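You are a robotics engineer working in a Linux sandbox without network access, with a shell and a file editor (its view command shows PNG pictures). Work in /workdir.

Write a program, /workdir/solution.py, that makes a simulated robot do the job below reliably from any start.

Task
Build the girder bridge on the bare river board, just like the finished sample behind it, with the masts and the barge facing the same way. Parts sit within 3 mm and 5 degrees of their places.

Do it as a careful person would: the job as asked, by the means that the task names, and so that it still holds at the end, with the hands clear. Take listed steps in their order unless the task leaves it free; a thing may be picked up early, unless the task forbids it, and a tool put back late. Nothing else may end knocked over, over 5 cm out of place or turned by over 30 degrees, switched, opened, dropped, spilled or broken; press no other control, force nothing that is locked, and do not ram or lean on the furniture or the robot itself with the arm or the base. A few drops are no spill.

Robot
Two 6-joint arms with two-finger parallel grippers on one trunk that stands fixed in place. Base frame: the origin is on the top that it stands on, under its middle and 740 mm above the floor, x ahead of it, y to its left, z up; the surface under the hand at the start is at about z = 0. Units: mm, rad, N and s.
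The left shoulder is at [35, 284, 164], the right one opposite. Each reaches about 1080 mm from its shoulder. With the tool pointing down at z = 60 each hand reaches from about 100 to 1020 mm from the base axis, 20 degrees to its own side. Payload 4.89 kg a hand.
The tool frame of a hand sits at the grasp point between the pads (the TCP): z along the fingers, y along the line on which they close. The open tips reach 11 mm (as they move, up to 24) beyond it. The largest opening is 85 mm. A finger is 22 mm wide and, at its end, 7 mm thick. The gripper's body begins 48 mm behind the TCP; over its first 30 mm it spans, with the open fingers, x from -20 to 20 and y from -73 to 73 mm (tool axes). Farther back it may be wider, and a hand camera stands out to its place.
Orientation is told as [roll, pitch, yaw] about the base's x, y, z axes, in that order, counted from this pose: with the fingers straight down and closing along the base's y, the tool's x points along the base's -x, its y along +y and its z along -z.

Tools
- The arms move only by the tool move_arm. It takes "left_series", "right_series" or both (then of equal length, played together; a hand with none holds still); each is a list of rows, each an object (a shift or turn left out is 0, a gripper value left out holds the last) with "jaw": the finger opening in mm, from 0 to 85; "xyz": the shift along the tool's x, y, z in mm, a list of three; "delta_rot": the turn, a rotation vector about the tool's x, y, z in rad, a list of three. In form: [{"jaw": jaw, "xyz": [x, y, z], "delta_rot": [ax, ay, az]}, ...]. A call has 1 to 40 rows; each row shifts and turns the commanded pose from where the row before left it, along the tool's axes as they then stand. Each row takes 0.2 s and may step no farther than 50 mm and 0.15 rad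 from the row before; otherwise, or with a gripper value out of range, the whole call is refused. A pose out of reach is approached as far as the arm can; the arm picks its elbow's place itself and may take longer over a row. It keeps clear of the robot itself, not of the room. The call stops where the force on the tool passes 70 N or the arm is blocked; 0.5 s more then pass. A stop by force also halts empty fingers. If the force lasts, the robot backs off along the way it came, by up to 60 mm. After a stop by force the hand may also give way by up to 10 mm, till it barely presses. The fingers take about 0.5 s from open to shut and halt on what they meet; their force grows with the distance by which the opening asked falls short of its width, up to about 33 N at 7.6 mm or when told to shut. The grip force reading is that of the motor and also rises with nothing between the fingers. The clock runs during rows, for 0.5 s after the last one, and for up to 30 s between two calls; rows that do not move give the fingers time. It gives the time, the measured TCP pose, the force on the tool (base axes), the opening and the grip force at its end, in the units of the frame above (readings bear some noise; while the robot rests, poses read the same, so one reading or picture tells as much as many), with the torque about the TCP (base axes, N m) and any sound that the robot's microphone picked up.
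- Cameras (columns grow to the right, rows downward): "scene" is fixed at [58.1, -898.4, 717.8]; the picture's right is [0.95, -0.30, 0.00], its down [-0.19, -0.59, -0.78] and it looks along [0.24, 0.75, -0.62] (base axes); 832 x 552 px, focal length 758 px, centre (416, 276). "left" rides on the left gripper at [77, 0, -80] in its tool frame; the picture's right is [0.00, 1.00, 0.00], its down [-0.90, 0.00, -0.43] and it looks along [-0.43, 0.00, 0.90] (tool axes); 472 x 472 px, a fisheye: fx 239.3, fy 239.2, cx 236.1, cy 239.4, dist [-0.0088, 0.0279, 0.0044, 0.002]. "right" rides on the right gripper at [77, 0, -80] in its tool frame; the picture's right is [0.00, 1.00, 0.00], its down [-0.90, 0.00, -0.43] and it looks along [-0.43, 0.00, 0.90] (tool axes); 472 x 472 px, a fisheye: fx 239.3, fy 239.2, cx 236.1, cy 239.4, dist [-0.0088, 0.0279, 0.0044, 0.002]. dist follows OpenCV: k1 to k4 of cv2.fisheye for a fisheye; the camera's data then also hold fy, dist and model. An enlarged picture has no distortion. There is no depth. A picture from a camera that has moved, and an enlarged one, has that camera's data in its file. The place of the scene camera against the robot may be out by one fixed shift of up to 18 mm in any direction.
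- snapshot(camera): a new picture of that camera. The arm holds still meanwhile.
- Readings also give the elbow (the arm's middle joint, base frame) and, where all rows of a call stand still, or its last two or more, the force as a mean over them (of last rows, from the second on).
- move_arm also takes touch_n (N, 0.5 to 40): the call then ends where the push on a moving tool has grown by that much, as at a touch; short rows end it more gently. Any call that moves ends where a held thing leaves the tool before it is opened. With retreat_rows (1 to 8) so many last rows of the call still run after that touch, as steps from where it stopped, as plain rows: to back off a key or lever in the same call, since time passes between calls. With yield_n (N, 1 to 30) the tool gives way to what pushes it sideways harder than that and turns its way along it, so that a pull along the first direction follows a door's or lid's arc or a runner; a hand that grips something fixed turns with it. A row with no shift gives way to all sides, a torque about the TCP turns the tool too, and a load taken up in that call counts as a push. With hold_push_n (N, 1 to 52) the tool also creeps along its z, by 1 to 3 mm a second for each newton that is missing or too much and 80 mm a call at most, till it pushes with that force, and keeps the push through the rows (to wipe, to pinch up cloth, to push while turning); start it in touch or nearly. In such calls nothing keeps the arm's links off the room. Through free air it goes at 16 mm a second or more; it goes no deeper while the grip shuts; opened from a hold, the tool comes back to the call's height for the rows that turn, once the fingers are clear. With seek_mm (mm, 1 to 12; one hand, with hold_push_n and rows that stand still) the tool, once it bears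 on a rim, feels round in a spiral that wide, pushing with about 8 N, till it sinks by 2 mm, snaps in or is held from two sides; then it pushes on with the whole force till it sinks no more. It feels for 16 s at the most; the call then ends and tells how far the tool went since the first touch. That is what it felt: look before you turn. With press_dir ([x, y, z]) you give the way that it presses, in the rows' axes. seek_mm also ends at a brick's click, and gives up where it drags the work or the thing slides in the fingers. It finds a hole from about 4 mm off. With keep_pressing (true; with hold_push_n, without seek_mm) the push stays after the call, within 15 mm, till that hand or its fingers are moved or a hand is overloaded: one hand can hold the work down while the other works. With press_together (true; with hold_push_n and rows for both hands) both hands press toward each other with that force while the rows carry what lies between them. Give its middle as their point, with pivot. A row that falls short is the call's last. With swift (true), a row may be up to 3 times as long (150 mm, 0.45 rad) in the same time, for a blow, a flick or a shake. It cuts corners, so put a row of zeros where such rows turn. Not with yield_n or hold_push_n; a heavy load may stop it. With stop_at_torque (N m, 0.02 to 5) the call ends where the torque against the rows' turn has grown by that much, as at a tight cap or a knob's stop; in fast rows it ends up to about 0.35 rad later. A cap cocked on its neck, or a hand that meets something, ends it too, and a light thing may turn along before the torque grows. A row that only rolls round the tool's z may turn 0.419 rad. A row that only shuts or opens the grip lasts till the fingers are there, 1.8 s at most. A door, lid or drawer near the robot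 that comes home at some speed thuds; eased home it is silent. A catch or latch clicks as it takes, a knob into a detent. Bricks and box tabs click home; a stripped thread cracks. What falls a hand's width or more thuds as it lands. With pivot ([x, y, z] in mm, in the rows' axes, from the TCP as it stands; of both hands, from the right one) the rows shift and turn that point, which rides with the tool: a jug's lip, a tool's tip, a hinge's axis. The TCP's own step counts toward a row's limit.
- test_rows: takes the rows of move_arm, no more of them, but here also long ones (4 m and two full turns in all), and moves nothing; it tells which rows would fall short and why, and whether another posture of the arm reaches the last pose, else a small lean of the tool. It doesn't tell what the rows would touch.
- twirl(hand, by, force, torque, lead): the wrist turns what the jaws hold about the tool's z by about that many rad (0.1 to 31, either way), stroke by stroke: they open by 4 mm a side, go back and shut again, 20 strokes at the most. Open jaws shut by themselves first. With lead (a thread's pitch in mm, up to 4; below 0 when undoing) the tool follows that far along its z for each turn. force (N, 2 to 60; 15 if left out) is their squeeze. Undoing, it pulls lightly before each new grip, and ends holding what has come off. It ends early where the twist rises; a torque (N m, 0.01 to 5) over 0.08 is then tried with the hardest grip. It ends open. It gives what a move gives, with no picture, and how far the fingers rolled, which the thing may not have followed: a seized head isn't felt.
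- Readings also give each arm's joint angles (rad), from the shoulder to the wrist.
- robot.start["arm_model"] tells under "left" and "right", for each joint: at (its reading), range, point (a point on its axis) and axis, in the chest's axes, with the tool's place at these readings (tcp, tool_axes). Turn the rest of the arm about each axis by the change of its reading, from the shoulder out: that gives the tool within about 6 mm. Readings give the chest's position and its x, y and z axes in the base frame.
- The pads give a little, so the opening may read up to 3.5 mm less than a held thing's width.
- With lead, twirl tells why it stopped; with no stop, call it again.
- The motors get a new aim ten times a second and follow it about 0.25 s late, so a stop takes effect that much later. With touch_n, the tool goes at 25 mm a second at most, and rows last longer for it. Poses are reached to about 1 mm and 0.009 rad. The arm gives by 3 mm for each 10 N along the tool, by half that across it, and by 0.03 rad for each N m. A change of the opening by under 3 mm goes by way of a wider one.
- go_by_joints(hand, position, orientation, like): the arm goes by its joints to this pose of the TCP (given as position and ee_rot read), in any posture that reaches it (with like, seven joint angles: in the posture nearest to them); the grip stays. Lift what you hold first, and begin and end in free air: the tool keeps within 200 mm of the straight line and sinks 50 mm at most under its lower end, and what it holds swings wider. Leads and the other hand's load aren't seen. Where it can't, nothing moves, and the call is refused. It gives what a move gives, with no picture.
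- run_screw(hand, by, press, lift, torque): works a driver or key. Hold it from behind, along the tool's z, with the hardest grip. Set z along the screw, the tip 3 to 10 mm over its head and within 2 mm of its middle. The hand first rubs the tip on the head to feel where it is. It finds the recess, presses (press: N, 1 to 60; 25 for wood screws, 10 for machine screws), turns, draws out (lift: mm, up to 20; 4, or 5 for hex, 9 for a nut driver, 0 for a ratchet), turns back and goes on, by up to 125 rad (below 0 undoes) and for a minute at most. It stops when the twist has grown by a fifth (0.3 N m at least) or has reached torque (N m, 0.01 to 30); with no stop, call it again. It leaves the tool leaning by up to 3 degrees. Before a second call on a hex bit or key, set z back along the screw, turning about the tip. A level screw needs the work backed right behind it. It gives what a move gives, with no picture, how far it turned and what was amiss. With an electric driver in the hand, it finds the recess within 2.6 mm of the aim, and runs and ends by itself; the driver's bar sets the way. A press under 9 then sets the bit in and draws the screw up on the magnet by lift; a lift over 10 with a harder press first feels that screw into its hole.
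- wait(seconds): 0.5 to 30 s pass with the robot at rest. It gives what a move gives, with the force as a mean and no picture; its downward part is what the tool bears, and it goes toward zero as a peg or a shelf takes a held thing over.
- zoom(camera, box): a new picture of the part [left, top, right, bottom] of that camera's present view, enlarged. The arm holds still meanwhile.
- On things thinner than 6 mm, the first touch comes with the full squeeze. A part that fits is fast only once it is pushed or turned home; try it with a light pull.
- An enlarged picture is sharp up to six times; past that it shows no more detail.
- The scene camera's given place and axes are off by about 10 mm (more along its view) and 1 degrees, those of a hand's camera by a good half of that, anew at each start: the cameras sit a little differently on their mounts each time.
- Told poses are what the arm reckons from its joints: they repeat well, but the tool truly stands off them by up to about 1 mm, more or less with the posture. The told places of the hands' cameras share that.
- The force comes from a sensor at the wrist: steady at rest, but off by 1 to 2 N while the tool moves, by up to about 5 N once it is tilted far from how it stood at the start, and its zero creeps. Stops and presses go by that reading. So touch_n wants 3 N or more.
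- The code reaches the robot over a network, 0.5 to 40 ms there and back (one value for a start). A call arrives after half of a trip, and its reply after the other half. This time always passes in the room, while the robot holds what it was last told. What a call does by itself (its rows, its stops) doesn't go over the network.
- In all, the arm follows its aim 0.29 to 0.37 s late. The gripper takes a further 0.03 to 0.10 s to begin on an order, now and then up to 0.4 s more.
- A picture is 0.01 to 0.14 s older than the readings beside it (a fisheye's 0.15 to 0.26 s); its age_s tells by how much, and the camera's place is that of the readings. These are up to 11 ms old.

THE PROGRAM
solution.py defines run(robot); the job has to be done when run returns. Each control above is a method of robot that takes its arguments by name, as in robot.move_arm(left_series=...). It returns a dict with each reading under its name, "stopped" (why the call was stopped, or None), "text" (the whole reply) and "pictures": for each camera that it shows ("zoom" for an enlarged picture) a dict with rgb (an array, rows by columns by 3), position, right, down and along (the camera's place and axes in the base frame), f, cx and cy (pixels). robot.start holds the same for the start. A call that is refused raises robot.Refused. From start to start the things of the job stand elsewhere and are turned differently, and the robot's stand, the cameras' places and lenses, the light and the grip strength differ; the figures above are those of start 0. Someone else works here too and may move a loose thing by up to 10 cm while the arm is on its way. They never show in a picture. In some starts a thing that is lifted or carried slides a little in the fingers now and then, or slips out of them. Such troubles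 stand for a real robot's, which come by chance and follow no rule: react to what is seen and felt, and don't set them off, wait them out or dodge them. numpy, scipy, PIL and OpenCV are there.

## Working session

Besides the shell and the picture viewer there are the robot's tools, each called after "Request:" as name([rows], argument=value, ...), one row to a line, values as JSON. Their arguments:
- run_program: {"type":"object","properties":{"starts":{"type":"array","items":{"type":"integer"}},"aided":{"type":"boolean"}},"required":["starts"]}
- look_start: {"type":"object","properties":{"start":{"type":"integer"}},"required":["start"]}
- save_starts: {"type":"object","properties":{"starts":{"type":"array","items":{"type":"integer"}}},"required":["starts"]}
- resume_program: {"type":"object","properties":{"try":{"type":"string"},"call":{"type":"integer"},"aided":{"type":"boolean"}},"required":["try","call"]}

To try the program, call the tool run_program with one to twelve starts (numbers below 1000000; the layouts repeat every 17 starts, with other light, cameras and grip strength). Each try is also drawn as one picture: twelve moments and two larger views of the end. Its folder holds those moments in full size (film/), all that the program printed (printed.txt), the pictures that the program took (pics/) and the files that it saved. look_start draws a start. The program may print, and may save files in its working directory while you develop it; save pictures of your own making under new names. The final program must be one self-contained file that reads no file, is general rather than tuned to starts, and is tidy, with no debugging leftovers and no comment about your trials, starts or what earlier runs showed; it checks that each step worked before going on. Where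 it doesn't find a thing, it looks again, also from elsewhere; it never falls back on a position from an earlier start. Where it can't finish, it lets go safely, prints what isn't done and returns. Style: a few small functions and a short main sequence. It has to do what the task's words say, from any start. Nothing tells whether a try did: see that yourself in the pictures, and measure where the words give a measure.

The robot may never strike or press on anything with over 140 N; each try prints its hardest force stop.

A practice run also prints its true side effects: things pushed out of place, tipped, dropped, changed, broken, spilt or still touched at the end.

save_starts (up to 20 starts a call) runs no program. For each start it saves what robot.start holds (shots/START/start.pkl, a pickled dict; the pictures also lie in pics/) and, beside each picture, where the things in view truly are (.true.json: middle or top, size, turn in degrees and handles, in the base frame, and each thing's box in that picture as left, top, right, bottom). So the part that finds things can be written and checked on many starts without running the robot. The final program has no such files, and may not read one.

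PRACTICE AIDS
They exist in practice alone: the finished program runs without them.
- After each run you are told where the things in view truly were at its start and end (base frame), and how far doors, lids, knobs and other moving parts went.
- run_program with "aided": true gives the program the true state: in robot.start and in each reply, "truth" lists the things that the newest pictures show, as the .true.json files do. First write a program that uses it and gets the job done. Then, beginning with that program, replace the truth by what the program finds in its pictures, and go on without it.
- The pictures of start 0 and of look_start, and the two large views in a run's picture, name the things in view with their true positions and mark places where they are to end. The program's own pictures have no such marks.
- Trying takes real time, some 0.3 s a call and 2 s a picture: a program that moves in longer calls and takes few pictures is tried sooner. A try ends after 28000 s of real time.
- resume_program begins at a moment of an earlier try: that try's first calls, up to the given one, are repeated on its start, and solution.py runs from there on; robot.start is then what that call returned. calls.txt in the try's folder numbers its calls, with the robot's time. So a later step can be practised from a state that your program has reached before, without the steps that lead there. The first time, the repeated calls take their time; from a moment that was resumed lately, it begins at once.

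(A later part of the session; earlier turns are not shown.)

Request:
run_program(starts=[0])

```text
start 0: the program ran to its end; ended at 135 s after 121 calls; force stops 0; side effects: none; picture: runs/007_start0/film.png
truly, at the start (base frame, mm): stone pier middle [489.0, -89.0, 26.0], turned 169.0 degrees; red barge middle [484.0, -284.0, 10.0], turned 96.0 degrees; stone abutment middle [416.0, -344.0, 31.0], turned 125.0 degrees; track deck middle [404.0, -213.0, 9.0], turned -78.0 degrees; green top brace middle [523.0, -478.0, 5.0], turned 129.0 degrees; catenary mast middle [469.0, 11.0, 43.0], turned -46.0 degrees; green side girder middle [159.0, -267.0, 35.0], turned -91.0 degrees; green side girder middle [316.0, -384.0, 35.0], turned 84.0 degrees; stone abutment middle [388.0, 296.0, 31.0], turned -8.0 degrees; track deck middle [398.0, 122.0, 9.0], turned -91.0 degrees; green top brace middle [96.0, 121.0, 5.0], turned -37.0 degrees; catenary mast middle [504.0, 101.0, 43.0], turned 1.0 degrees; green side girder middle [267.0, 251.0, 35.0], turned -99.0 degrees; green side girder middle [322.0, 271.0, 35.0], turned 91.0 degrees; river board middle [279.0, -50.0, 10.0], turned -90.0 degrees; black headlamp middle [406.0, 477.0, 10.0], turned 160.0 degrees
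truly, at the end (base frame, mm): stone pier middle [489.0, -89.0, 26.0], turned 169.0 degrees; red barge middle [484.0, -284.0, 10.0], turned 96.0 degrees; stone abutment middle [416.0, -344.0, 31.0], turned 125.0 degrees; track deck middle [404.0, -213.0, 9.0], turned -78.0 degrees; green top brace middle [523.0, -478.0, 5.0], turned 129.0 degrees; catenary mast middle [469.0, 11.0, 43.0], turned -46.0 degrees; green side girder middle [159.0, -267.0, 35.0], turned -91.0 degrees; green side girder middle [316.0, -384.0, 35.0], turned 84.0 degrees; stone abutment middle [388.0, 296.0, 31.0], turned -8.0 degrees; track deck middle [398.0, 122.0, 9.0], turned -91.0 degrees; green top brace middle [96.0, 121.0, 5.0], turned -37.0 degrees; catenary mast middle [504.0, 101.0, 43.0], turned 1.0 degrees; green side girder middle [267.0, 251.0, 35.0], turned -99.0 degrees; green side girder middle [322.0, 271.0, 35.0], turned 91.0 degrees; river board middle [279.0, -50.0, 10.0], turned -90.0 degrees; black headlamp middle [406.0, 477.0, 10.0], turned 160.0 degrees
225, 0, 2150, 1927, 1571, 403]
x [0. 0. 0.] | [0.1 0.2 0.2] | [-0. -0.  0.] [ 0. -2.  0.] [405, -225, 0, 2150, 1927, 1571, 405]
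x [0. 0. 0.] | [-0.1  0.1 -0.1] | [-0. -0.  0.] [ 0. -2.  0.] [405, -225, 0, 2152, 1929, 1571, 405]
x [0. 0. 0.] | [0.2 0.  0.1] | [-0. -0.  0.] [ 0. -2.  0.] [405, -225, 0, 2152, 1927, 1571, 405]
-x [0. 0. 0.] | [ 0.5 -0.5  0. ] | [-0. -0.  0.] [0. 0. 0.] [403, -225, 0, 2152, 1927, 1571, 403]
-x [0. 0. 0.] | [ 0.4 -0.2  0.1] | [-0. -0.  0.] [0. 0. 0.] [403, -225, 0, 2150, 1927, 1571, 403]
-x [0. 0. 0.] | [-0.1 -0.4  0.1] | [-0. -0.  0.] [0. 0. 0.] [403, -225, 0, 2152, 1927, 1571, 403]
all [0. 0. 0.] | [0.2 0.5 0. ] | [-0. -0.  0.] [ 2. -2.  0.] [405, -225, 0, 2152, 1929, 1569, 405]
all [0. 0. 0.] | [0.5 0.4 0.5] | [-0. -0.  0.] [2. 0. 2.] [405, -223, 0, 2149, 1925, 1571, 403]
all [0. 0. 0.] | [0.2 0.4 0.3] | [-0. -0.  0.] [0. 0. 2.] [405, -223, 0, 2149, 1925, 1571, 403]
-all [0. 0. 0.] | [ 0.  -0.7 -0.1] | [-0. -0.  0.] [-3. -4. -4.] [407, -225, 0, 2152, 1927, 1574, 410]
-all [0. 0. 0.] | [ 0.3 -0.8  0. ] | [-0. -0.  0.] [-0. -2. -3.] [403, -227, 0, 2152, 1929, 1571, 407]
-all [0. 0. 0.] | [ 0.4 -0.2  0.1] | [-0. -0.  0.] [0. 0. 2.] [405, -223, 0, 2150, 1925, 1571, 403]
down [ 0.  0. -2.] | [ 0.1 -0.3 -2. ] | [-0. -0.  0.] [0. 0. 2.] [405, -222, 0, 2154, 1932, 1571, 403]
down [ 0.  0. -4.] | [ 0.4 -0.2 -4.2] | [-0. -0.  0.] [0. 0. 2.] [405, -220, 0, 2157, 1937, 1571, 403]
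down [ 0.  0. -6.] | [ 0.2  0.  -6.1] | [-0. -0.  0.] [0. 0. 2.] [405, -218, 0, 2162, 1944, 1571, 403]
down [ 0.  0. -8.] | [ 0.3  0.  -8.1] | [-0. -0.  0.] [0. 0. 2.] [405, -216, 0, 2166, 1950, 1571, 403]
down [  0.   0. -10.] | [  0.5  -0.1 -10.4] | [-0. -0.  0.] [0. 0. 2.] [405, -213, 0, 2169, 1957, 1571, 403]
down [  0.   0. -12.] | [  0.3  -0.1 -12.1] | [-0. -0.  0.] [0. 0. 2.] [405, -211, 0, 2175, 1963, 1571, 403]
down [  0.   0. -14.] | [  0.3  -0.2 -14.2] | [-0. -0.  0.] [0. 0. 2.] [405, -209, 0, 2178, 1969, 1571, 403]
down [  0.   0. -16.] | [  0.1  -0.1 -16.2] | [-0. -0.  0.] [0. 0. 2.] [405, -208, 0, 2182, 1974, 1571, 403]
down [  0.   0. -18.] | [  0.1   0.  -18. ] | [-0. -0.  0.] [0. 0. 2.] [405, -206, 0, 2185, 1981, 1571, 403]
down [  0.   0. -20.] | [  0.2  -0.3 -20.2] | [-0. -0.  0.] [0. 0. 2.] [405, -202, 0, 2190, 1986, 1571, 403]
down [  0.   0. -22.] | [  0.3  -0.1 -22.3] | [-0. -0.  0.] [0. 0. 2.] [405, -201, 0, 2194, 1993, 1571, 403]
down [  0.   0. -24.] | [  0.2  -0.1 -24.1] | [-0. -0.  0.] [0. 0. 2.] [405, -197, 0, 2197, 1998, 1571, 403]
```

```bash
cd /workdir; sed 's/  */ /g' runs/007_start0/printed.txt
```

```text
t [0.3 0. 0. ] | [ 0.1 -0.1 0.2] | [0. 0. 0.] [0. 0. 0.] [403, -225, 0, 2150, 1925, 1571, 403]
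t [0.6 0. 0. ] | [ 0.1 -0.1 0.2] | [0. 0. 0.] [0. 0. 0.] [403, -225, 0, 2150, 1925, 1571, 403]
t [0.9 0. 0. ] | [ 1.3 -0.6 0.2] | [0. 0. 0.] [0. 0. 0.] [401, -223, 0, 2149, 1925, 1571, 401]
t [1.2 0. 0. ] | [ 1.3 -0.6 0.2] | [0. 0. 0.] [0. 0. 0.] [401, -223, 0, 2150, 1925, 1571, 401]
t [1.5 0. 0. ] | [ 1.3 -0.6 0.2] | [0. 0. 0.] [0. 0. 0.] [401, -223, 0, 2149, 1925, 1571, 401]
t [1.8 0. 0. ] | [2.5 0.1 0.1] | [0. 0. 0.] [0. 0. 0.] [403, -220, 0, 2147, 1927, 1571, 403]
t [2.1 0. 0. ] | [2.5 0.1 0.1] | [0. 0. 0.] [0. 0. 0.] [403, -220, 0, 2147, 1927, 1571, 401]
t [2.4 0. 0. ] | [2.5 0.1 0.1] | [0. 0. 0.] [0. 0. 0.] [403, -220, 0, 2147, 1927, 1571, 401]
t [2.7 0. 0. ] | [ 3. -0.1 0.1] | [0. 0. 0.] [0. 0. 0.] [401, -220, 0, 2147, 1927, 1571, 401]
t [3. 0. 0.] | [ 3.2 -0.2 0.3] | [0. 0. 0.] [0. 0. 0.] [401, -218, 0, 2145, 1927, 1571, 401]
t [3.3 0. 0. ] | [ 3.2 -0.2 0.3] | [0. 0. 0.] [0. 0. 0.] [401, -218, 0, 2145, 1927, 1571, 401]
t [3.6 0. 0. ] | [ 3.2 -0.2 0.3] | [0. 0. 0.] [0. 0. 0.] [401, -218, 0, 2145, 1927, 1571, 401]
t [3.3 0. 0. ] | [ 3.2 -0.2 0.3] | [0. 0. 0.] [0. 0. 0.] [401, -218, 0, 2145, 1927, 1571, 400]
t [3. 0. 0.] | [ 3.2 -0.2 0.3] | [0. 0. 0.] [0. 0. 0.] [401, -218, 0, 2145, 1927, 1571, 401]
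t [2.7 0. 0. ] | [ 3.2 -0.2 0.3] | [0. 0. 0.] [0. 0. 0.] [401, -218, 0, 2145, 1927, 1571, 400]
t [2.4 0. 0. ] | [2.2 0.1 0. ] | [0. 0. 0.] [0. 0. 0.] [403, -220, 0, 2147, 1927, 1571, 403]
t [2.1 0. 0. ] | [2.3 0.1 0. ] | [0. 0. 0.] [0. 0. 0.] [403, -220, 0, 2147, 1927, 1571, 403]
t [1.8 0. 0. ] | [2.3 0.1 0.1] | [0. 0. 0.] [0. 0. 0.] [403, -220, 0, 2147, 1927, 1571, 401]
t [1.5 0. 0. ] | [2.3 0.1 0. ] | [0. 0. 0.] [0. 0. 0.] [403, -220, 0, 2147, 1927, 1571, 403]
t [1.2 0. 0. ] | [1.4 0.4 0.1] | [0. 0. 0.] [0. 0. 0.] [405, -222, 0, 2149, 1927, 1571, 405]
t [0.9 0. 0. ] | [1.4 0.4 0.1] | [0. 0. 0.] [0. 0. 0.] [405, -222, 0, 2149, 1927, 1571, 405]
t [0.6 0. 0. ] | [ 1.2 -0.5 0.1] | [0. 0. 0.] [0. 0. 0.] [401, -223, 0, 2150, 1927, 1571, 401]
t [0.3 0. 0. ] | [ 0.1 -0.2 0. ] | [0. 0. 0.] [0. 0. 0.] [405, -225, 0, 2150, 1927, 1571, 403]
t [0. 0. 0.] | [ 0.2 -0.2 0. ] | [0. 0. 0.] [0. 0. 0.] [405, -225, 0, 2150, 1927, 1571, 403]
t [0. 0.3 0. ] | [ 0.2 -0.2 0. ] | [0. 0. 0.] [0. 0. 0.] [405, -225, 0, 2150, 1927, 1571, 403]
t [0. 0.6 0. ] | [0.5 0.8 0. ] | [0. 0. 0.] [0. 0. 0.] [407, -222, 0, 2149, 1927, 1571, 407]
t [0. 0.9 0. ] | [0.5 0.8 0. ] | [0. 0. 0.] [0. 0. 0.] [407, -222, 0, 2149, 1927, 1571, 407]
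t [0. 1.2 0. ] | [0.5 0.7 0. ] | [0. 0. 0.] [0. 0. 0.] [407, -222, 0, 2149, 1927, 1571, 407]
t [0. 1.5 0. ] | [0.5 0.8 0. ] | [0. 0. 0.] [0. 0. 0.] [407, -222, 0, 2149, 1927, 1571, 407]
t [0. 1.8 0. ] | [1. 1.7 0. ] | [0. 0. 0.] [0. 0. 0.] [408, -220, 0, 2147, 1927, 1571, 408]
t [0. 2.1 0. ] | [-0.1 2.1 -0.1] | [0. 0. 0.] [0. 0. 0.] [410, -222, 0, 2149, 1927, 1571, 410]
t [0. 2.4 0. ] | [-0.1 2.1 -0.1] | [0. 0. 0.] [0. 0. 0.] [410, -222, 0, 2149, 1927, 1571, 410]
t [0. 2.7 0. ] | [ 0.2 3. -0.2] | [0. 0. 0.] [0. 0. 0.] [412, -218, 0, 2147, 1929, 1571, 412]
t [0. 3. 0.] | [ 0.1 3. -0.2] | [0. 0. 0.] [0. 0. 0.] [412, -218, 0, 2147, 1929, 1571, 412]
t [0. 3.3 0. ] | [ 0.1 3. -0.2] | [0. 0. 0.] [0. 0. 0.] [412, -218, 0, 2147, 1929, 1571, 412]
t [0. 3.6 0. ] | [ 0.1 3. -0.2] | [0. 0. 0.] [0. 0. 0.] [412, -218, 0, 2147, 1929, 1571, 412]
t [0. 3.3 0. ] | [ 0.1 3. -0.2] | [0. 0. 0.] [0. 0. 0.] [412, -218, 0, 2147, 1929, 1571, 412]
t [0. 3. 0.] | [ 0.1 3. -0.2] | [0. 0. 0.] [0. 0. 0.] [412, -218, 0, 2147, 1929, 1571, 412]
t [0. 2.7 0. ] | [ 0.1 3. -0.2] | [0. 0. 0.] [0. 0. 0.] [412, -218, 0, 2147, 1929, 1571, 412]
t [0. 2.4 0. ] | [-0.1 2.1 -0.2] | [0. 0. 0.] [0. 0. 0.] [410, -222, 0, 2149, 1927, 1571, 410]
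t [0. 2.1 0. ] | [-0.1 2.2 -0.1] | [0. 0. 0.] [0. 0. 0.] [410, -222, 0, 2149, 1927, 1571, 410]
t [0. 1.8 0. ] | [-0.1 2.2 -0.1] | [0. 0. 0.] [0. 0. 0.] [410, -222, 0, 2149, 1927, 1571, 410]
t [0. 1.5 0. ] | [-0.1 2.2 -0.1] | [0. 0. 0.] [0. 0. 0.] [410, -222, 0, 2149, 1927, 1571, 410]
t [0. 1.2 0. ] | [ 0.6 0.7 -0.2] | [0. 0. 0.] [0. 0. 0.] [407, -222, 0, 2149, 1927, 1571, 407]
t [0. 0.9 0. ] | [ 0.6 0.7 -0.2] | [0. 0. 0.] [0. 0. 0.] [407, -222, 0, 2149, 1927, 1571, 407]
t [0. 0.6 0. ] | [ 0.6 0.7 -0.2] | [0. 0. 0.] [0. 0. 0.] [407, -222, 0, 2149, 1927, 1571, 407]
t [0. 0.3 0. ] | [0.1 0. 0.1] | [0. 0. 0.] [0. 0. 0.] [405, -225, 0, 2152, 1927, 1571, 403]
t [0. 0. 0.] | [0.2 0.1 0.1] | [0. 0. 0.] [0. 0. 0.] [405, -225, 0, 2150, 1927, 1571, 403]
r [0. 0. 0.] | [0.2 0.1 0.1] | [0. 0. 2.] [0. 0. 0.] [405, -225, 0, 2150, 1927, 1571, 403]
r [0. 0. 0.] | [0.2 0.1 0.1] | [0. 0. 4.] [0. 0. 0.] [405, -225, 0, 2150, 1927, 1571, 403]
r [0. 0. 0.] | [0.2 0.1 0.1] | [0. 0. 6.] [0. 0. 9.] [405, -225, 0, 2152, 1927, 1571, 394]
r [0. 0. 0.] | [0.2 0.1 0.1] | [0. 0. 8.] [0. 0. 9.] [405, -225, 0, 2152, 1927, 1571, 394]
r [0. 0. 0.] | [0.2 0.1 0.1] | [ 0. 0. 10.] [0. 0. 9.] [405, -225, 0, 2152, 1927, 1571, 394]
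r [0. 0. 0.] | [0.2 0.1 0.1] | [ 0. 0. 12.] [0. 0. 9.] [405, -225, 0, 2152, 1927, 1571, 394]
r [0. 0. 0.] | [0.2 0.1 0. ] | [ 0. 0. 14.] [0. 0. 9.] [405, -225, 0, 2152, 1927, 1571, 394]
r [0. 0. 0.] | [0.2 0.1 0. ] | [ 0. 0. 16.] [ 0. 0. 17.] [405, -225, 0, 2152, 1927, 1571, 386]
r [0. 0. 0.] | [0.2 0.1 0. ] | [ 0. 0. 18.] [ 0. 0. 17.] [405, -225, 0, 2152, 1927, 1571, 386]
r [0. 0. 0.] | [0.2 0.1 0. ] | [ 0. 0. 20.] [ 0. 0. 17.] [405, -225, 0, 2152, 1927, 1571, 386]
r [0. 0. 0.] | [0.2 0.1 0. ] | [ 0. 0. 18.] [ 0. 0. 17.] [405, -225, 0, 2152, 1927, 1571, 386]
r [0. 0. 0.] | [0.2 0.1 0. ] | [ 0. 0. 16.] [ 0. 0. 17.] [405, -225, 0, 2152, 1927, 1571, 386]
r [0. 0. 0.] | [0.2 0.1 0. ] | [ 0. 0. 14.] [ 0. 0. 17.] [405, -225, 0, 2152, 1927, 1571, 386]
r [0. 0. 0.] | [0.2 0.1 0. ] | [ 0. 0. 12.] [0. 0. 9.] [405, -225, 0, 2152, 1927, 1571, 394]
r [0. 0. 0.] | [0.2 0.1 0. ] | [ 0. 0. 10.] [0. 0. 9.] [405, -225, 0, 2152, 1927, 1571, 394]
r [0. 0. 0.] | [0.2 0.1 0. ] | [0. 0. 8.] [0. 0. 9.] [405, -225, 0, 2152, 1927, 1571, 394]
r [0. 0. 0.] | [0.2 0.1 0. ] | [0. 0. 6.] [0. 0. 9.] [405, -225, 0, 2152, 1927, 1571, 394]
r [0. 0. 0.] | [0.2 0.1 0. ] | [0. 0. 4.] [0. 0. 9.] [405, -225, 0, 2152, 1927, 1571, 394]
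r [0. 0. 0.] | [ 0.2 0.1 -0.1] | [0. 0. 2.] [0. 0. 0.] [405, -225, 0, 2152, 1927, 1571, 403]
r [0. 0. 0.] | [ 0.2 0.1 -0.1] | [0. 0. 0.] [0. 0. 0.] [405, -225, 0, 2152, 1927, 1571, 403]
r [0. 0. 0.] | [0.2 0.1 0. ] | [ 2. -0. 0.] [0. 0. 0.] [405, -225, 0, 2152, 1927, 1571, 403]
r [0. 0. 0.] | [ 0.2 0.1 -0.1] | [ 4. -0. 0.] [0. 0. 0.] [405, -225, 0, 2152, 1927, 1571, 403]
r [0. 0. 0.] | [0.2 0.1 0. ] | [ 6. -0. 0.] [0. 0. 0.] [405, -225, 0, 2152, 1927, 1571, 403]
r [0. 0. 0.] | [ 0.1 0. -0.1] | [ 8. -0. 0.] [ 9. -3. 0.] [400, -229, 0, 2157, 1934, 1564, 400]
r [0. 0. 0.] | [ 0.1 0. -0.1] | [10. -0. 0.] [ 9. -3. 0.] [400, -229, 0, 2157, 1934, 1564, 400]
r [0. 0. 0.] | [ 0.1 0. -0.1] | [12. -0. 0.] [ 9. -3. 0.] [400, -229, 0, 2157, 1934, 1564, 400]
r [0. 0. 0.] | [ 0.1 0. -0.1] | [14. -0. 0.] [ 9. -3. 0.] [400, -229, 0, 2157, 1934, 1564, 400]
r [0. 0. 0.] | [ 0.3 -0.3 -0.1] | [16. -0. 0.] [17. 2. -0.] [393, -230, 0, 2157, 1932, 1555, 393]
r [0. 0. 0.] | [ 0.3 -0.3 -0.1] | [18. -0. 0.] [16. 2. -0.] [393, -230, 0, 2157, 1932, 1555, 393]
r [0. 0. 0.] | [ 0.3 -0.3 -0.1] | [20. -0. 0.] [16. 0. 0.] [393, -230, 0, 2157, 1932, 1555, 393]
r [0. 0. 0.] | [ 0.3 -0.3 -0.1] | [18. -0. 0.] [16. 2. -0.] [393, -230, 0, 2157, 1932, 1555, 393]
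r [0. 0. 0.] | [ 0.3 -0.3 -0.1] | [16. -0. 0.] [16. 0. 0.] [393, -230, 0, 2157, 1932, 1555, 393]
r [0. 0. 0.] | [ 0.3 -0.3 -0.1] | [14. -0. 0.] [16. 0. 0.] [393, -230, 0, 2157, 1932, 1555, 393]
r [0. 0. 0.] | [ 0.3 -0.3 -0.1] | [12. -0. 0.] [16. 0. 0.] [393, -230, 0, 2157, 1932, 1555, 393]
r [0. 0. 0.] | [ 0.3 -0.1 -0.2] | [10. -0. 0.] [ 9. 3. -0.] [398, -227, 0, 2152, 1927, 1562, 398]
r [0. 0. 0.] | [ 0.3 -0.2 -0.1] | [ 8. -0. 0.] [ 9. 3. -0.] [398, -227, 0, 2152, 1927, 1562, 398]
r [0. 0. 0.] | [ 0.3 -0.2 -0.1] | [ 6. -0. 0.] [ 9. 3. -0.] [398, -227, 0, 2154, 1927, 1562, 398]
r [0. 0. 0.] | [ 0.3 -0.2 -0.1] | [ 4. -0. 0.] [ 9. 3. -0.] [398, -227, 0, 2154, 1927, 1562, 398]
r [0. 0. 0.] | [ 0.3 0.1 -0.2] | [ 2. -0. 0.] [ 0. -2. 0.] [405, -223, 0, 2152, 1929, 1571, 405]
r [0. 0. 0.] | [ 0.2 0. -0.2] | [-0. -0. 0.] [ 0. -2. 0.] [405, -225, 0, 2152, 1929, 1571, 405]
updown [0. 0. 0.] | [0.4 0.1 0.1] | [-0. -0. 0.] [0. 0. 0.] [405, -223, 0, 2150, 1927, 1571, 405]
updown [0. 0. 0.] | [0.4 0.1 0.5] | [-0. -0. 0.] [0. 0. 0.] [405, -223, 0, 2150, 1927, 1571, 405]
updown [0. 0. 0.] | [0.3 0.1 0.3] | [-0. -0. 0.] [0. 0. 0.] [405, -225, 0, 2150, 1927, 1571, 405]
updown [0. 0. 0.] | [0.2 0.1 0.2] | [-0. -0. 0.] [0. 0. 0.] [405, -225, 0, 2150, 1927, 1571, 405]
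updown [0. 0. 0.] | [0.4 0.1 0.3] | [-0. -0. 0.] [0. 0. 0.] [405, -223, 0, 2150, 1927, 1571, 405]
x [0. 0. 0.] | [0.1 0. 0.5] | [-0. -0. 0.] [ 0. -2. 0.] [405, -225, 0, 2150, 1927, 1571, 405]
x [0. 0. 0.] | [ 0.3 -0.2 0.4] | [-0. -0. 0.] [ 0. -2. 0.] [403, -225, 0, 2150, 1927, 1571, 403]
x [0. 0. 0.] | [0.1 0.2 0.2] | [-0. -0. 0.] [ 0. -2. 0.] [405, -225, 0, 2150, 1927, 1571, 405]
x [0. 0. 0.] | [-0.1 0.1 -0.1] | [-0. -0. 0.] [ 0. -2. 0.] [405, -225, 0, 2152, 1929, 1571, 405]
x [0. 0. 0.] | [0.2 0. 0.1] | [-0. -0. 0.] [ 0. -2. 0.] [405, -225, 0, 2152, 1927, 1571, 405]
-x [0. 0. 0.] | [ 0.5 -0.5 0. ] | [-0. -0. 0.] [0. 0. 0.] [403, -225, 0, 2152, 1927, 1571, 403]
-x [0. 0. 0.] | [ 0.4 -0.2 0.1] | [-0. -0. 0.] [0. 0. 0.] [403, -225, 0, 2150, 1927, 1571, 403]
-x [0. 0. 0.] | [-0.1 -0.4 0.1] | [-0. -0. 0.] [0. 0. 0.] [403, -225, 0, 2152, 1927, 1571, 403]
all [0. 0. 0.] | [0.2 0.5 0. ] | [-0. -0. 0.] [ 2. -2. 0.] [405, -225, 0, 2152, 1929, 1569, 405]
all [0. 0. 0.] | [0.5 0.4 0.5] | [-0. -0. 0.] [2. 0. 2.] [405, -223, 0, 2149, 1925, 1571, 403]
all [0. 0. 0.] | [0.2 0.4 0.3] | [-0. -0. 0.] [0. 0. 2.] [405, -223, 0, 2149, 1925, 1571, 403]
-all [0. 0. 0.] | [ 0. -0.7 -0.1] | [-0. -0. 0.] [-3. -4. -4.] [407, -225, 0, 2152, 1927, 1574, 410]
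-all [0. 0. 0.] | [ 0.3 -0.8 0. ] | [-0. -0. 0.] [-0. -2. -3.] [403, -227, 0, 2152, 1929, 1571, 407]
-all [0. 0. 0.] | [ 0.4 -0.2 0.1] | [-0. -0. 0.] [0. 0. 2.] [405, -223, 0, 2150, 1925, 1571, 403]
down [ 0. 0. -2.] | [ 0.1 -0.3 -2. ] | [-0. -0. 0.] [0. 0. 2.] [405, -222, 0, 2154, 1932, 1571, 403]
down [ 0. 0. -4.] | [ 0.4 -0.2 -4.2] | [-0. -0. 0.] [0. 0. 2.] [405, -220, 0, 2157, 1937, 1571, 403]
down [ 0. 0. -6.] | [ 0.2 0. -6.1] | [-0. -0. 0.] [0. 0. 2.] [405, -218, 0, 2162, 1944, 1571, 403]
down [ 0. 0. -8.] | [ 0.3 0. -8.1] | [-0. -0. 0.] [0. 0. 2.] [405, -216, 0, 2166, 1950, 1571, 403]
down [ 0. 0. -10.] | [ 0.5 -0.1 -10.4] | [-0. -0. 0.] [0. 0. 2.] [405, -213, 0, 2169, 1957, 1571, 403]
down [ 0. 0. -12.] | [ 0.3 -0.1 -12.1] | [-0. -0. 0.] [0. 0. 2.] [405, -211, 0, 2175, 1963, 1571, 403]
down [ 0. 0. -14.] | [ 0.3 -0.2 -14.2] | [-0. -0. 0.] [0. 0. 2.] [405, -209, 0, 2178, 1969, 1571, 403]
down [ 0. 0. -16.] | [ 0.1 -0.1 -16.2] | [-0. -0. 0.] [0. 0. 2.] [405, -208, 0, 2182, 1974, 1571, 403]
down [ 0. 0. -18.] | [ 0.1 0. -18. ] | [-0. -0. 0.] [0. 0. 2.] [405, -206, 0, 2185, 1981, 1571, 403]
down [ 0. 0. -20.] | [ 0.2 -0.3 -20.2] | [-0. -0. 0.] [0. 0. 2.] [405, -202, 0, 2190, 1986, 1571, 403]
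down [ 0. 0. -22.] | [ 0.3 -0.1 -22.3] | [-0. -0. 0.] [0. 0. 2.] [405, -201, 0, 2194, 1993, 1571, 403]
down [ 0. 0. -24.] | [ 0.2 -0.1 -24.1] | [-0. -0. 0.] [0. 0. 2.] [405, -197, 0, 2197, 1998, 1571, 403]
```

```bash
cd /workdir; ls; ls src dev runs; cat src/p1_geom.py
```

```text
dev
pics
runs
shots
solution.py
src
start0
dev:
base.py
dims.py
lay.py
mont.py
pmodels.py
rect.py
sample.py
showex.py
sift_ba.py

runs:
002_start1
003_start0
004_start0
005_start0
006_start0
007_start0

src:
p1_geom.py
p3_fit.py
"""Builds the girder bridge on the river board, guided by the hand cameras.

Every part is known as a set of convex solids.  Parts are found by colour, then measured by
fitting the edges of their models to enlarged pictures: on the table, in the hand and in place.
Units are mm, rad and N; poses are 4 x 4 matrices in the robot's base frame.
"""
import itertools
from dataclasses import dataclass, field

import cv2
import numpy as np
from scipy import ndimage
from scipy.spatial import ConvexHull
from scipy.spatial.transform import Rotation


# ---------------------------------------------------------------- poses

def pose(x=0.0, y=0.0, z=0.0, yaw=0.0, pitch=0.0, roll=0.0):
    T = np.eye(4)
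    T[:3, :3] = Rotation.from_euler("xyz", [roll, pitch, yaw]).as_matrix()
    T[:3, 3] = x, y, z
    return T


def twist(step):
    """The pose for a shift and a rotation vector."""
    T = pose(*step[:3])
    T[:3, :3] = Rotation.from_rotvec(step[3:]).as_matrix()
    return T


def untwist(T):
    return np.r_[T[:3, 3], Rotation.from_matrix(T[:3, :3]).as_rotvec()]


def apply(T, points):
    return np.asarray(points) @ T[:3, :3].T + T[:3, 3]


def unit(v):
    return v / np.maximum(np.linalg.norm(v, axis=-1, keepdims=True), 1e-9)


def yaw_of(T):
    return np.arctan2(-T[0, 1], T[1, 1])


def gap(A, B):
    """Distance and angle between two poses."""
    step = untwist(inv(A) @ B)
    return np.linalg.norm(step[:3]), np.linalg.norm(step[3:])


inv = np.linalg.inv


# ---------------------------------------------------------------- shapes

def box(xs, ys, zs, paint):
    return np.array(list(itertools.product(xs, ys, zs)), float), paint


def prism(outline, zs, paint):
    return np.array([(x, y, z) for x, y in outline for z in zs], float), paint


def plate(outline, ys, paint):
    """An upright prism, its outline given in x and z."""
    return np.array([(x, y, z) for x, z in outline for y in ys], float), paint


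def strut(a, b, width):
    """The outline of a strip from a to b."""
    side = unit(np.array([a[1] - b[1], b[0] - a[0]], float)) * width / 2
    return [np.add(end, sign * side) for end in (a, b) for sign in (-1, 1)]


def ring(x, y, z, radius, sides=12):
    turns = (np.arange(sides) + 0.5) * 2 * np.pi / sides
    return [(x + radius * np.cos(a), y + radius * np.sin(a), z) for a in turns]


def peg(x, y, z, radius, height, sides=12, paint="metal"):
    tapered = [(0, radius), (height - 2.5, radius), (height, 0.6 * radius)]
    return np.array([p for up, r in tapered for p in ring(x, y, z + up, r, sides)]), paint


def hole(x, y, z, radius):
    return np.array(ring(x, y, z - 0.1, radius) + ring(x, y, z + 0.02, radius)), "dark"


def rod(a, b, radius, paint):
    """A round bar in the plane x = 0, its ends given in y and z."""
    side = unit(np.array([0, a[1] - b[1], b[0] - a[0]], float))
    return np.array([np.r_[0, end] + [u, 0, 0] + v * side
                     for end in (a, b) for u, v, _ in ring(0, 0, 0, radius)]), paint


class Shape:
    """Convex solids, with their edges cut into short pieces."""

    def __init__(self, solids, piece=6.0):
        self.solids = solids
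        self.paints = np.array([paint for _, paint in solids])
        corners = np.vstack([points for points, _ in solids])
        self.low, self.high = corners.min(0), corners.max(0)
        self.middle = (self.low + self.high) / 2
        self.centres = np.array([(p.min(0) + p.max(0)) / 2 for p, _ in solids])
        self.radii = np.array([np.linalg.norm(np.ptp(p, axis=0)) / 2 for p, _ in solids])
        self.planes = np.tile([0, 0, 0, -1.0], (len(solids), 26, 1))
        pieces = []
        for k, (points, _) in enumerate(solids):
            hull = ConvexHull(points)
            faces = np.unique(hull.equations.round(5), axis=0)
            self.planes[k, :len(faces)] = faces
            for i, j in zip(*np.nonzero(hull.neighbors > np.arange(hull.nsimplex)[:, None])):
                n, m = hull.equations[[i, hull.neighbors[i, j]], :3]
                if n @ m < 0.9999:
                    a, b = points[np.delete(hull.simplices[i], j)]
                    count = int(np.ceil(np.linalg.norm(b - a) / piece))
                    pieces += [(a + (b - a) * (c + 0.5) / count, (b - a) / count, n, m)
                               for c in range(count)]
        self.mids, self.spans, self.left, self.right = np.array(pieces).transpose(1, 0, 2)

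    def cast(self, T, eye, rays):
        """Where unit rays from the eye first meet the shape at T: range, normal and paint."""
        eye, rays = apply(inv(T), eye), rays @ T[:3, :3]
        towards = self.centres - eye
        along = rays @ towards.T
        ray, solid = np.nonzero((towards ** 2).sum(1) - along ** 2 < self.radii ** 2)
        slope = np.einsum("ijk,ik->ij", self.planes[solid, :, :3], rays[ray])
        height = (self.planes[:, :, :3] @ eye + self.planes[:, :, 3])[solid]
        cross = -height / np.where(abs(slope) < 1e-9, 1e-9, slope)
        entries = np.where(slope < -1e-9, cross, 0)
        near, face = entries.max(1), entries.argmax(1)
        hits = np.flatnonzero((near > 0) & (near < np.where(slope >= -1e-9, cross, 1e9).min(1)))
        hits = hits[np.argsort(-near[hits])]
        reach, normal = np.full(len(rays), 1e6), np.zeros((len(rays), 3))
        paint = np.full(len(rays), "", "U8")
        reach[ray[hits]] = near[hits]
        normal[ray[hits]] = self.planes[solid[hits], face[hits], :3] @ T[:3, :3].T
        paint[ray[hits]] = self.paints[solid[hits]]
        return reach, normal, paint
```

```bash
cd /workdir; cat src/p3_fit.py; cat dev/pmodels.py
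```

```text
# ---------------------------------------------------------------- measuring by edges

@dataclass
class View:
    """A picture without distortion; T is the camera's pose, hand is what blocks its sight."""
    rgb: np.ndarray
    T: np.ndarray
    f: float
    centre: np.ndarray
    hand: list

    def project(self, points):
        local = apply(inv(self.T), points)
        return self.centre + self.f * local[..., :2] / np.maximum(local[..., 2:], 1.0)

    def holds(self, pixels, margin=0):
        return ((pixels >= margin) & (pixels < np.array(self.rgb.shape[1::-1]) - 1 - margin)).all(-1)

    def sample(self, image, pixels):
        pixels = pixels.astype(np.float32)
        return cv2.remap(image, pixels[..., 0], pixels[..., 1], cv2.INTER_LINEAR,
                         borderMode=cv2.BORDER_REPLICATE)


def cast_all(bodies, eye, rays):
    """The nearest hit of each ray among several (shape, pose) pairs."""
    reach, normal, paint = map(np.array, zip(*[shape.cast(T, eye, rays) for shape, T in bodies]))
    first = reach.argmin(0), np.arange(len(rays))
    return reach[first], normal[first], paint[first]


def visible_edges(shape, T, view, others):
    """Indices of the edge pieces of a shape that should show in a view."""
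    eye = view.T[:3, 3]
    sight = unit(shape.mids - apply(inv(T), eye))
    left, right = (shape.left * sight).sum(1) < 0, (shape.right * sight).sum(1) < 0
    sharp = (shape.left * shape.right).sum(1) < 0.8
    keep = np.flatnonzero(((left != right) | (left & sharp))
                          & view.holds(view.project(apply(T, shape.mids)), 4))
    to_edge = apply(T, shape.mids[keep]) - eye
    aside = 0.15 * unit(np.cross(to_edge, shape.spans[keep] @ T[:3, :3].T))
    rays = unit(np.vstack([to_edge + aside, to_edge - aside]))
    reach, normal, paint = [a.reshape(2, len(keep), *a.shape[1:])
                            for a in cast_all([(shape, T), *others, *view.hand], eye, rays)]
    distinct = ((paint[0] != paint[1]) | ((normal[0] * normal[1]).sum(1) < 0.9)
                | (abs(reach[0] - reach[1]) > 3))
    return keep[distinct & (abs(reach.min(0) - np.linalg.norm(to_edge, axis=1)) < 1.2)]


def edge_peaks(view, mids, spans, reach):
    """Colour steps across each edge piece, up to reach pixels off: offsets and strengths."""
    middle = view.project(mids)
    run = view.project(mids + spans / 2) - view.project(mids - spans / 2)
    across = unit(run[:, ::-1] * [1, -1])
    offsets = np.arange(-reach - 2, reach + 3)
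    image = view.rgb.astype(np.float32)
    line = middle[:, None] + offsets[:, None] * across[:, None]
    colours = np.mean([view.sample(image, line + t * run[:, None])
                       for t in np.linspace(-0.42, 0.42, 9)], 0)
    step = ndimage.gaussian_filter1d(colours, 0.9, axis=1, order=1)
    level = ndimage.gaussian_filter1d(colours, 3.0, axis=1) + 12
    step /= level
    light = step.mean(2, keepdims=True)
    size = np.sqrt(light[..., 0] ** 2 + 6 * ((step - light) ** 2).sum(2))
    before, here, after = size[:, 1:-3], size[:, 2:-2], size[:, 3:-1]
    peak = (here > before) & (here >= after)
    where = offsets[2:-2] + np.where(peak, (after - before) / 2, 0) / (
        abs(2 * here - before - after) + 1e-9)
    return across, where, np.where(peak, here ** 2 / (here ** 2 + 0.025 ** 2), 0)


def pixel_slopes(view, points, across, frame):
    """How far points move across their edges, in pixels, for a twist given in a frame."""
    local = apply(inv(view.T), points)
    push = np.c_[across, -(across * local[:, :2]).sum(1) / local[:, 2]] * view.f / local[:, 2:]
    push = push @ view.T[:3, :3].T @ frame[:3, :3]
    return np.c_[push, np.cross(apply(inv(frame), points), push)]


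# parametric models for measuring
def pm(d): return (-d,d)
def ppeg(x,y,z,r,h,t,rt,sides=12,paint='metal'):
    return np.array([p for up,rr in [(0,r),(h-t,r),(h,rt)] for p in ring(x,y,z+up,rr,sides)]),paint
def track(x0,x1,z,ties,p):
    return [box((x-p['tw'],x+p['tw']),pm(p['tl']),(z,z+p['th']),'brown') for x in ties]+[box((x0,x1),(y-p['rw'],y+p['rw']),(z+p['th'],z+p['rh']),'metal') for y in pm(p['ry'])]
TR=dict(tw=1.4,tl=13.5,th=1.0,rw=.65,ry=8.7,rh=3.)
def m_board(p):
    return [box(pm(p['L']),pm(p['W']),(0,p['H']),'river')]+[ppeg(x,p['py']+s*p['pd'],p['H'],p['r'],p['h'],p['t'],p['rt']) for x in(-p['px'],0,p['px']) for s in(-1,1)]+[ppeg(x,p['by'],p['H'],p['br'],p['bh'],p['t'],p['brt']) for x in(p['b1'],p['b2'])]
def m_abut(p):
    return [box(pm(p['L']),pm(p['W']),(0,p['H']),'stone'),box((p['sx'],p['L2']),pm(p['W2']),(p['H'],p['H2']),'stone2'),ppeg(p['px'],0,p['H'],p['r'],p['h'],p['t'],p['rt']),
      ppeg(p['mx'],p['my'],p['H2'],p['mr'],p['mh'],p['mt'],p['mrt'],4,'dark')]+track(p['sx'],p['L2'],p['H2'],[p['t0']+p['td']*i for i in range(5)],p)
def m_pier(p):
    return [box(pm(p['L']),pm(p['W']),(0,p['H']),'stone')]+[ppeg(x,0,p['H'],p['r'],p['h'],p['t'],p['rt']) for x in pm(p['px'])]
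def m_deck(p):
    return [box(pm(p['L']),pm(p['W']),(0,p['H']),'grey')]+[ppeg(x,y,p['H'],p['r'],p['h'],p['t'],p['rt']) for x in pm(p['px']) for y in pm(p['py'])]+[hole(x,0,p['H'],p['hr']) for x in pm(p['hx'])]+track(-p['L2'],p['L2'],p['H'],[s*(p['t0']+p['td']*i) for i in range(9) for s in(-1,1)],p)
def m_brace(p):
    S=[box(pm(p['L']),(s*p['Wi'],s*p['W']),(0,p['H']),'green') for s in(-1,1)]+[box((s*p['Li'],s*p['L']),pm(p['Wi']),(p['e0'],p['e1']),'green') for s in(-1,1)]
    S+=[prism(strut((-p['dx'],-s*p['dy']),(p['dx'],s*p['dy']),p['dw']),(p['d0'],p['d1']),'green') for s in(-1,1)]
    return S+[hole(x,y,p['H'],p['hr']) for x in pm(p['hx']) for y in pm(p['hy'])]
def m_girder(p):
    S=[box(pm(p['L']),pm(p['W']),(0,p['B']),'green'),box(pm(p['L2']),(p['wy'],-p['W']),(0,p['wz']),'brown'),box(pm(p['T']),pm(p['TW']),(p['T0'],p['H']),'green')]
    S+=[plate(strut((0,p['B']-1),(0,p['T0']+1),p['vw']),pm(p['vy']),'green')]
    for s in(-1,1):
        S+=[plate(strut((s*p['e0'],4),(s*p['e1'],58),p['ew']),pm(p['ey']),'green'),plate(strut((s*p['vx'],p['B']-1),(s*p['vx'],p['T0']+1),p['vw']),pm(p['vy']),'green'),
            plate(strut((s*p['a0'],5),(s*p['a1'],58),p['dw']),pm(p['vy']),'green'),plate(strut((s*p['b0'],5),(s*p['b1'],58),p['dw']),pm(p['vy']),'green'),
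            plate([(s*p['vx']+a*w,z) for a in(-1,1) for w,z in((p['g0'],p['B']),(p['g1'],p['gz']))],pm(p['gy']),'green'),
            plate([(s*p['vx']+a*w,z) for a in(-1,1) for w,z in((p['u0'],p['T0']),(p['u1'],p['uz']))],pm(p['gy']),'green'),
            ppeg(s*p['px'],0,p['H'],p['r'],p['h'],p['t'],p['rt']),hole(s*p['hx'],0,p['B'],p['hr'])]
    return S
def m_mast(p):
    return [box(pm(p['L']),pm(p['W']),(0,p['B']),'grey'),box(pm(p['px']),pm(p['py']),(p['B'],p['H']),'grey'),rod((0,p['a0']),(p['ay'],p['a1']),p['r'],'grey'),rod((0,p['b0']),(p['ay'],p['a1']),p['r'],'grey'),
      rod((p['c0'],p['c1']),(p['c2'],p['c3']),p['r2'],'grey')]+[rod((p['i0'],z+(p['a1']-z)*p['i0']/p['ay']),(p['i1'],z+(p['a1']-z)*p['i1']/p['ay']),p['ri'],'red') for z in(p['a0'],p['b0'])]
def m_barge(p):
    return [prism([(p['bow'],0)]+[(x,s*y) for s in(-1,1) for x,y in((p['x0'],p['y0']),(p['x1'],p['W']),(p['x2'],p['W']),(p['x3'],p['y3']))],(0,p['H']),'red'),
      box((p['c1'],p['h1']),pm(p['hw']),(p['H'],p['hz']),'dark'),box((p['c0'],p['c1']),pm(p['cw']),(p['H'],p['cz']),'grey'),box((p['r0'],p['r1']),pm(p['rw']),(p['cz'],p['rz']),'dark')]
PM=dict(board=(m_board,dict(L=190,W=60,H=12,px=160,py=6,pd=16,r=3,h=8,t=2.5,rt=1.8,by=-48,br=2,bh=6,brt=1.2,b1=-74,b2=-48)),
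abut=(m_abut,dict(L=24,W=28,H=44,sx=-8,L2=24,W2=28,H2=54,px=-16.5,r=2.5,h=8,t=2.5,rt=1.5,mx=10,my=21,mr=3.7,mh=8,mt=2.5,mrt=2.3,t0=-5.5,td=7,**TR)),
pier=(m_pier,dict(L=14,W=28,H=44,px=7.5,r=2.5,h=8,t=2.5,rt=1.5)),
deck=(m_deck,dict(L=75,W=29,H=10,px=45,py=24.5,r=2.1,h=7,t=2.5,rt=1.3,hx=68,hr=2.9,L2=75,t0=2.5,td=7,**TR)),
brace=(m_brace,dict(L=44,W=29,Wi=20,H=9,Li=39,e0=0,e1=9,dx=39,dy=21,dw=2.6,d0=4,d1=8,hx=38,hy=24.5,hr=2.5)),
girder=(m_girder,dict(L=73,W=4.5,B=7,L2=72,wy=-15.5,wz=2,T=49.5,TW=3.5,T0=57,H=62,vw=2.4,vy=2,e0=71,e1=46,ew=5,ey=3.5,vx=23,a0=0,a1=22.5,b0=23,b1=46,dw=2.4,g0=8,g1=5,gz=14,gy=2.5,u0=7,u1=5,uz=51,px=38,r=2.1,h=7,t=2.5,rt=1.3,hx=45,hr=2.5)),
mast=(m_mast,dict(L=9,W=7,B=13,px=2.5,py=2.5,H=86,a0=82.5,ay=-25,a1=78,b0=66,r=.9,c0=-11,c1=70.5,c2=-24,c3=66,r2=.8,i0=-4,i1=-8.5,ri=2)),
barge=(m_barge,dict(bow=29.5,x0=-29.5,y0=6,x1=-26.5,W=9,x2=18,x3=26,y3=5,H=9,c1=-12,h1=17,hw=6.5,hz=11,c0=-25,cw=6.3,cz=18,r0=-25.5,r1=-11.5,rw=7,rz=19)))
```

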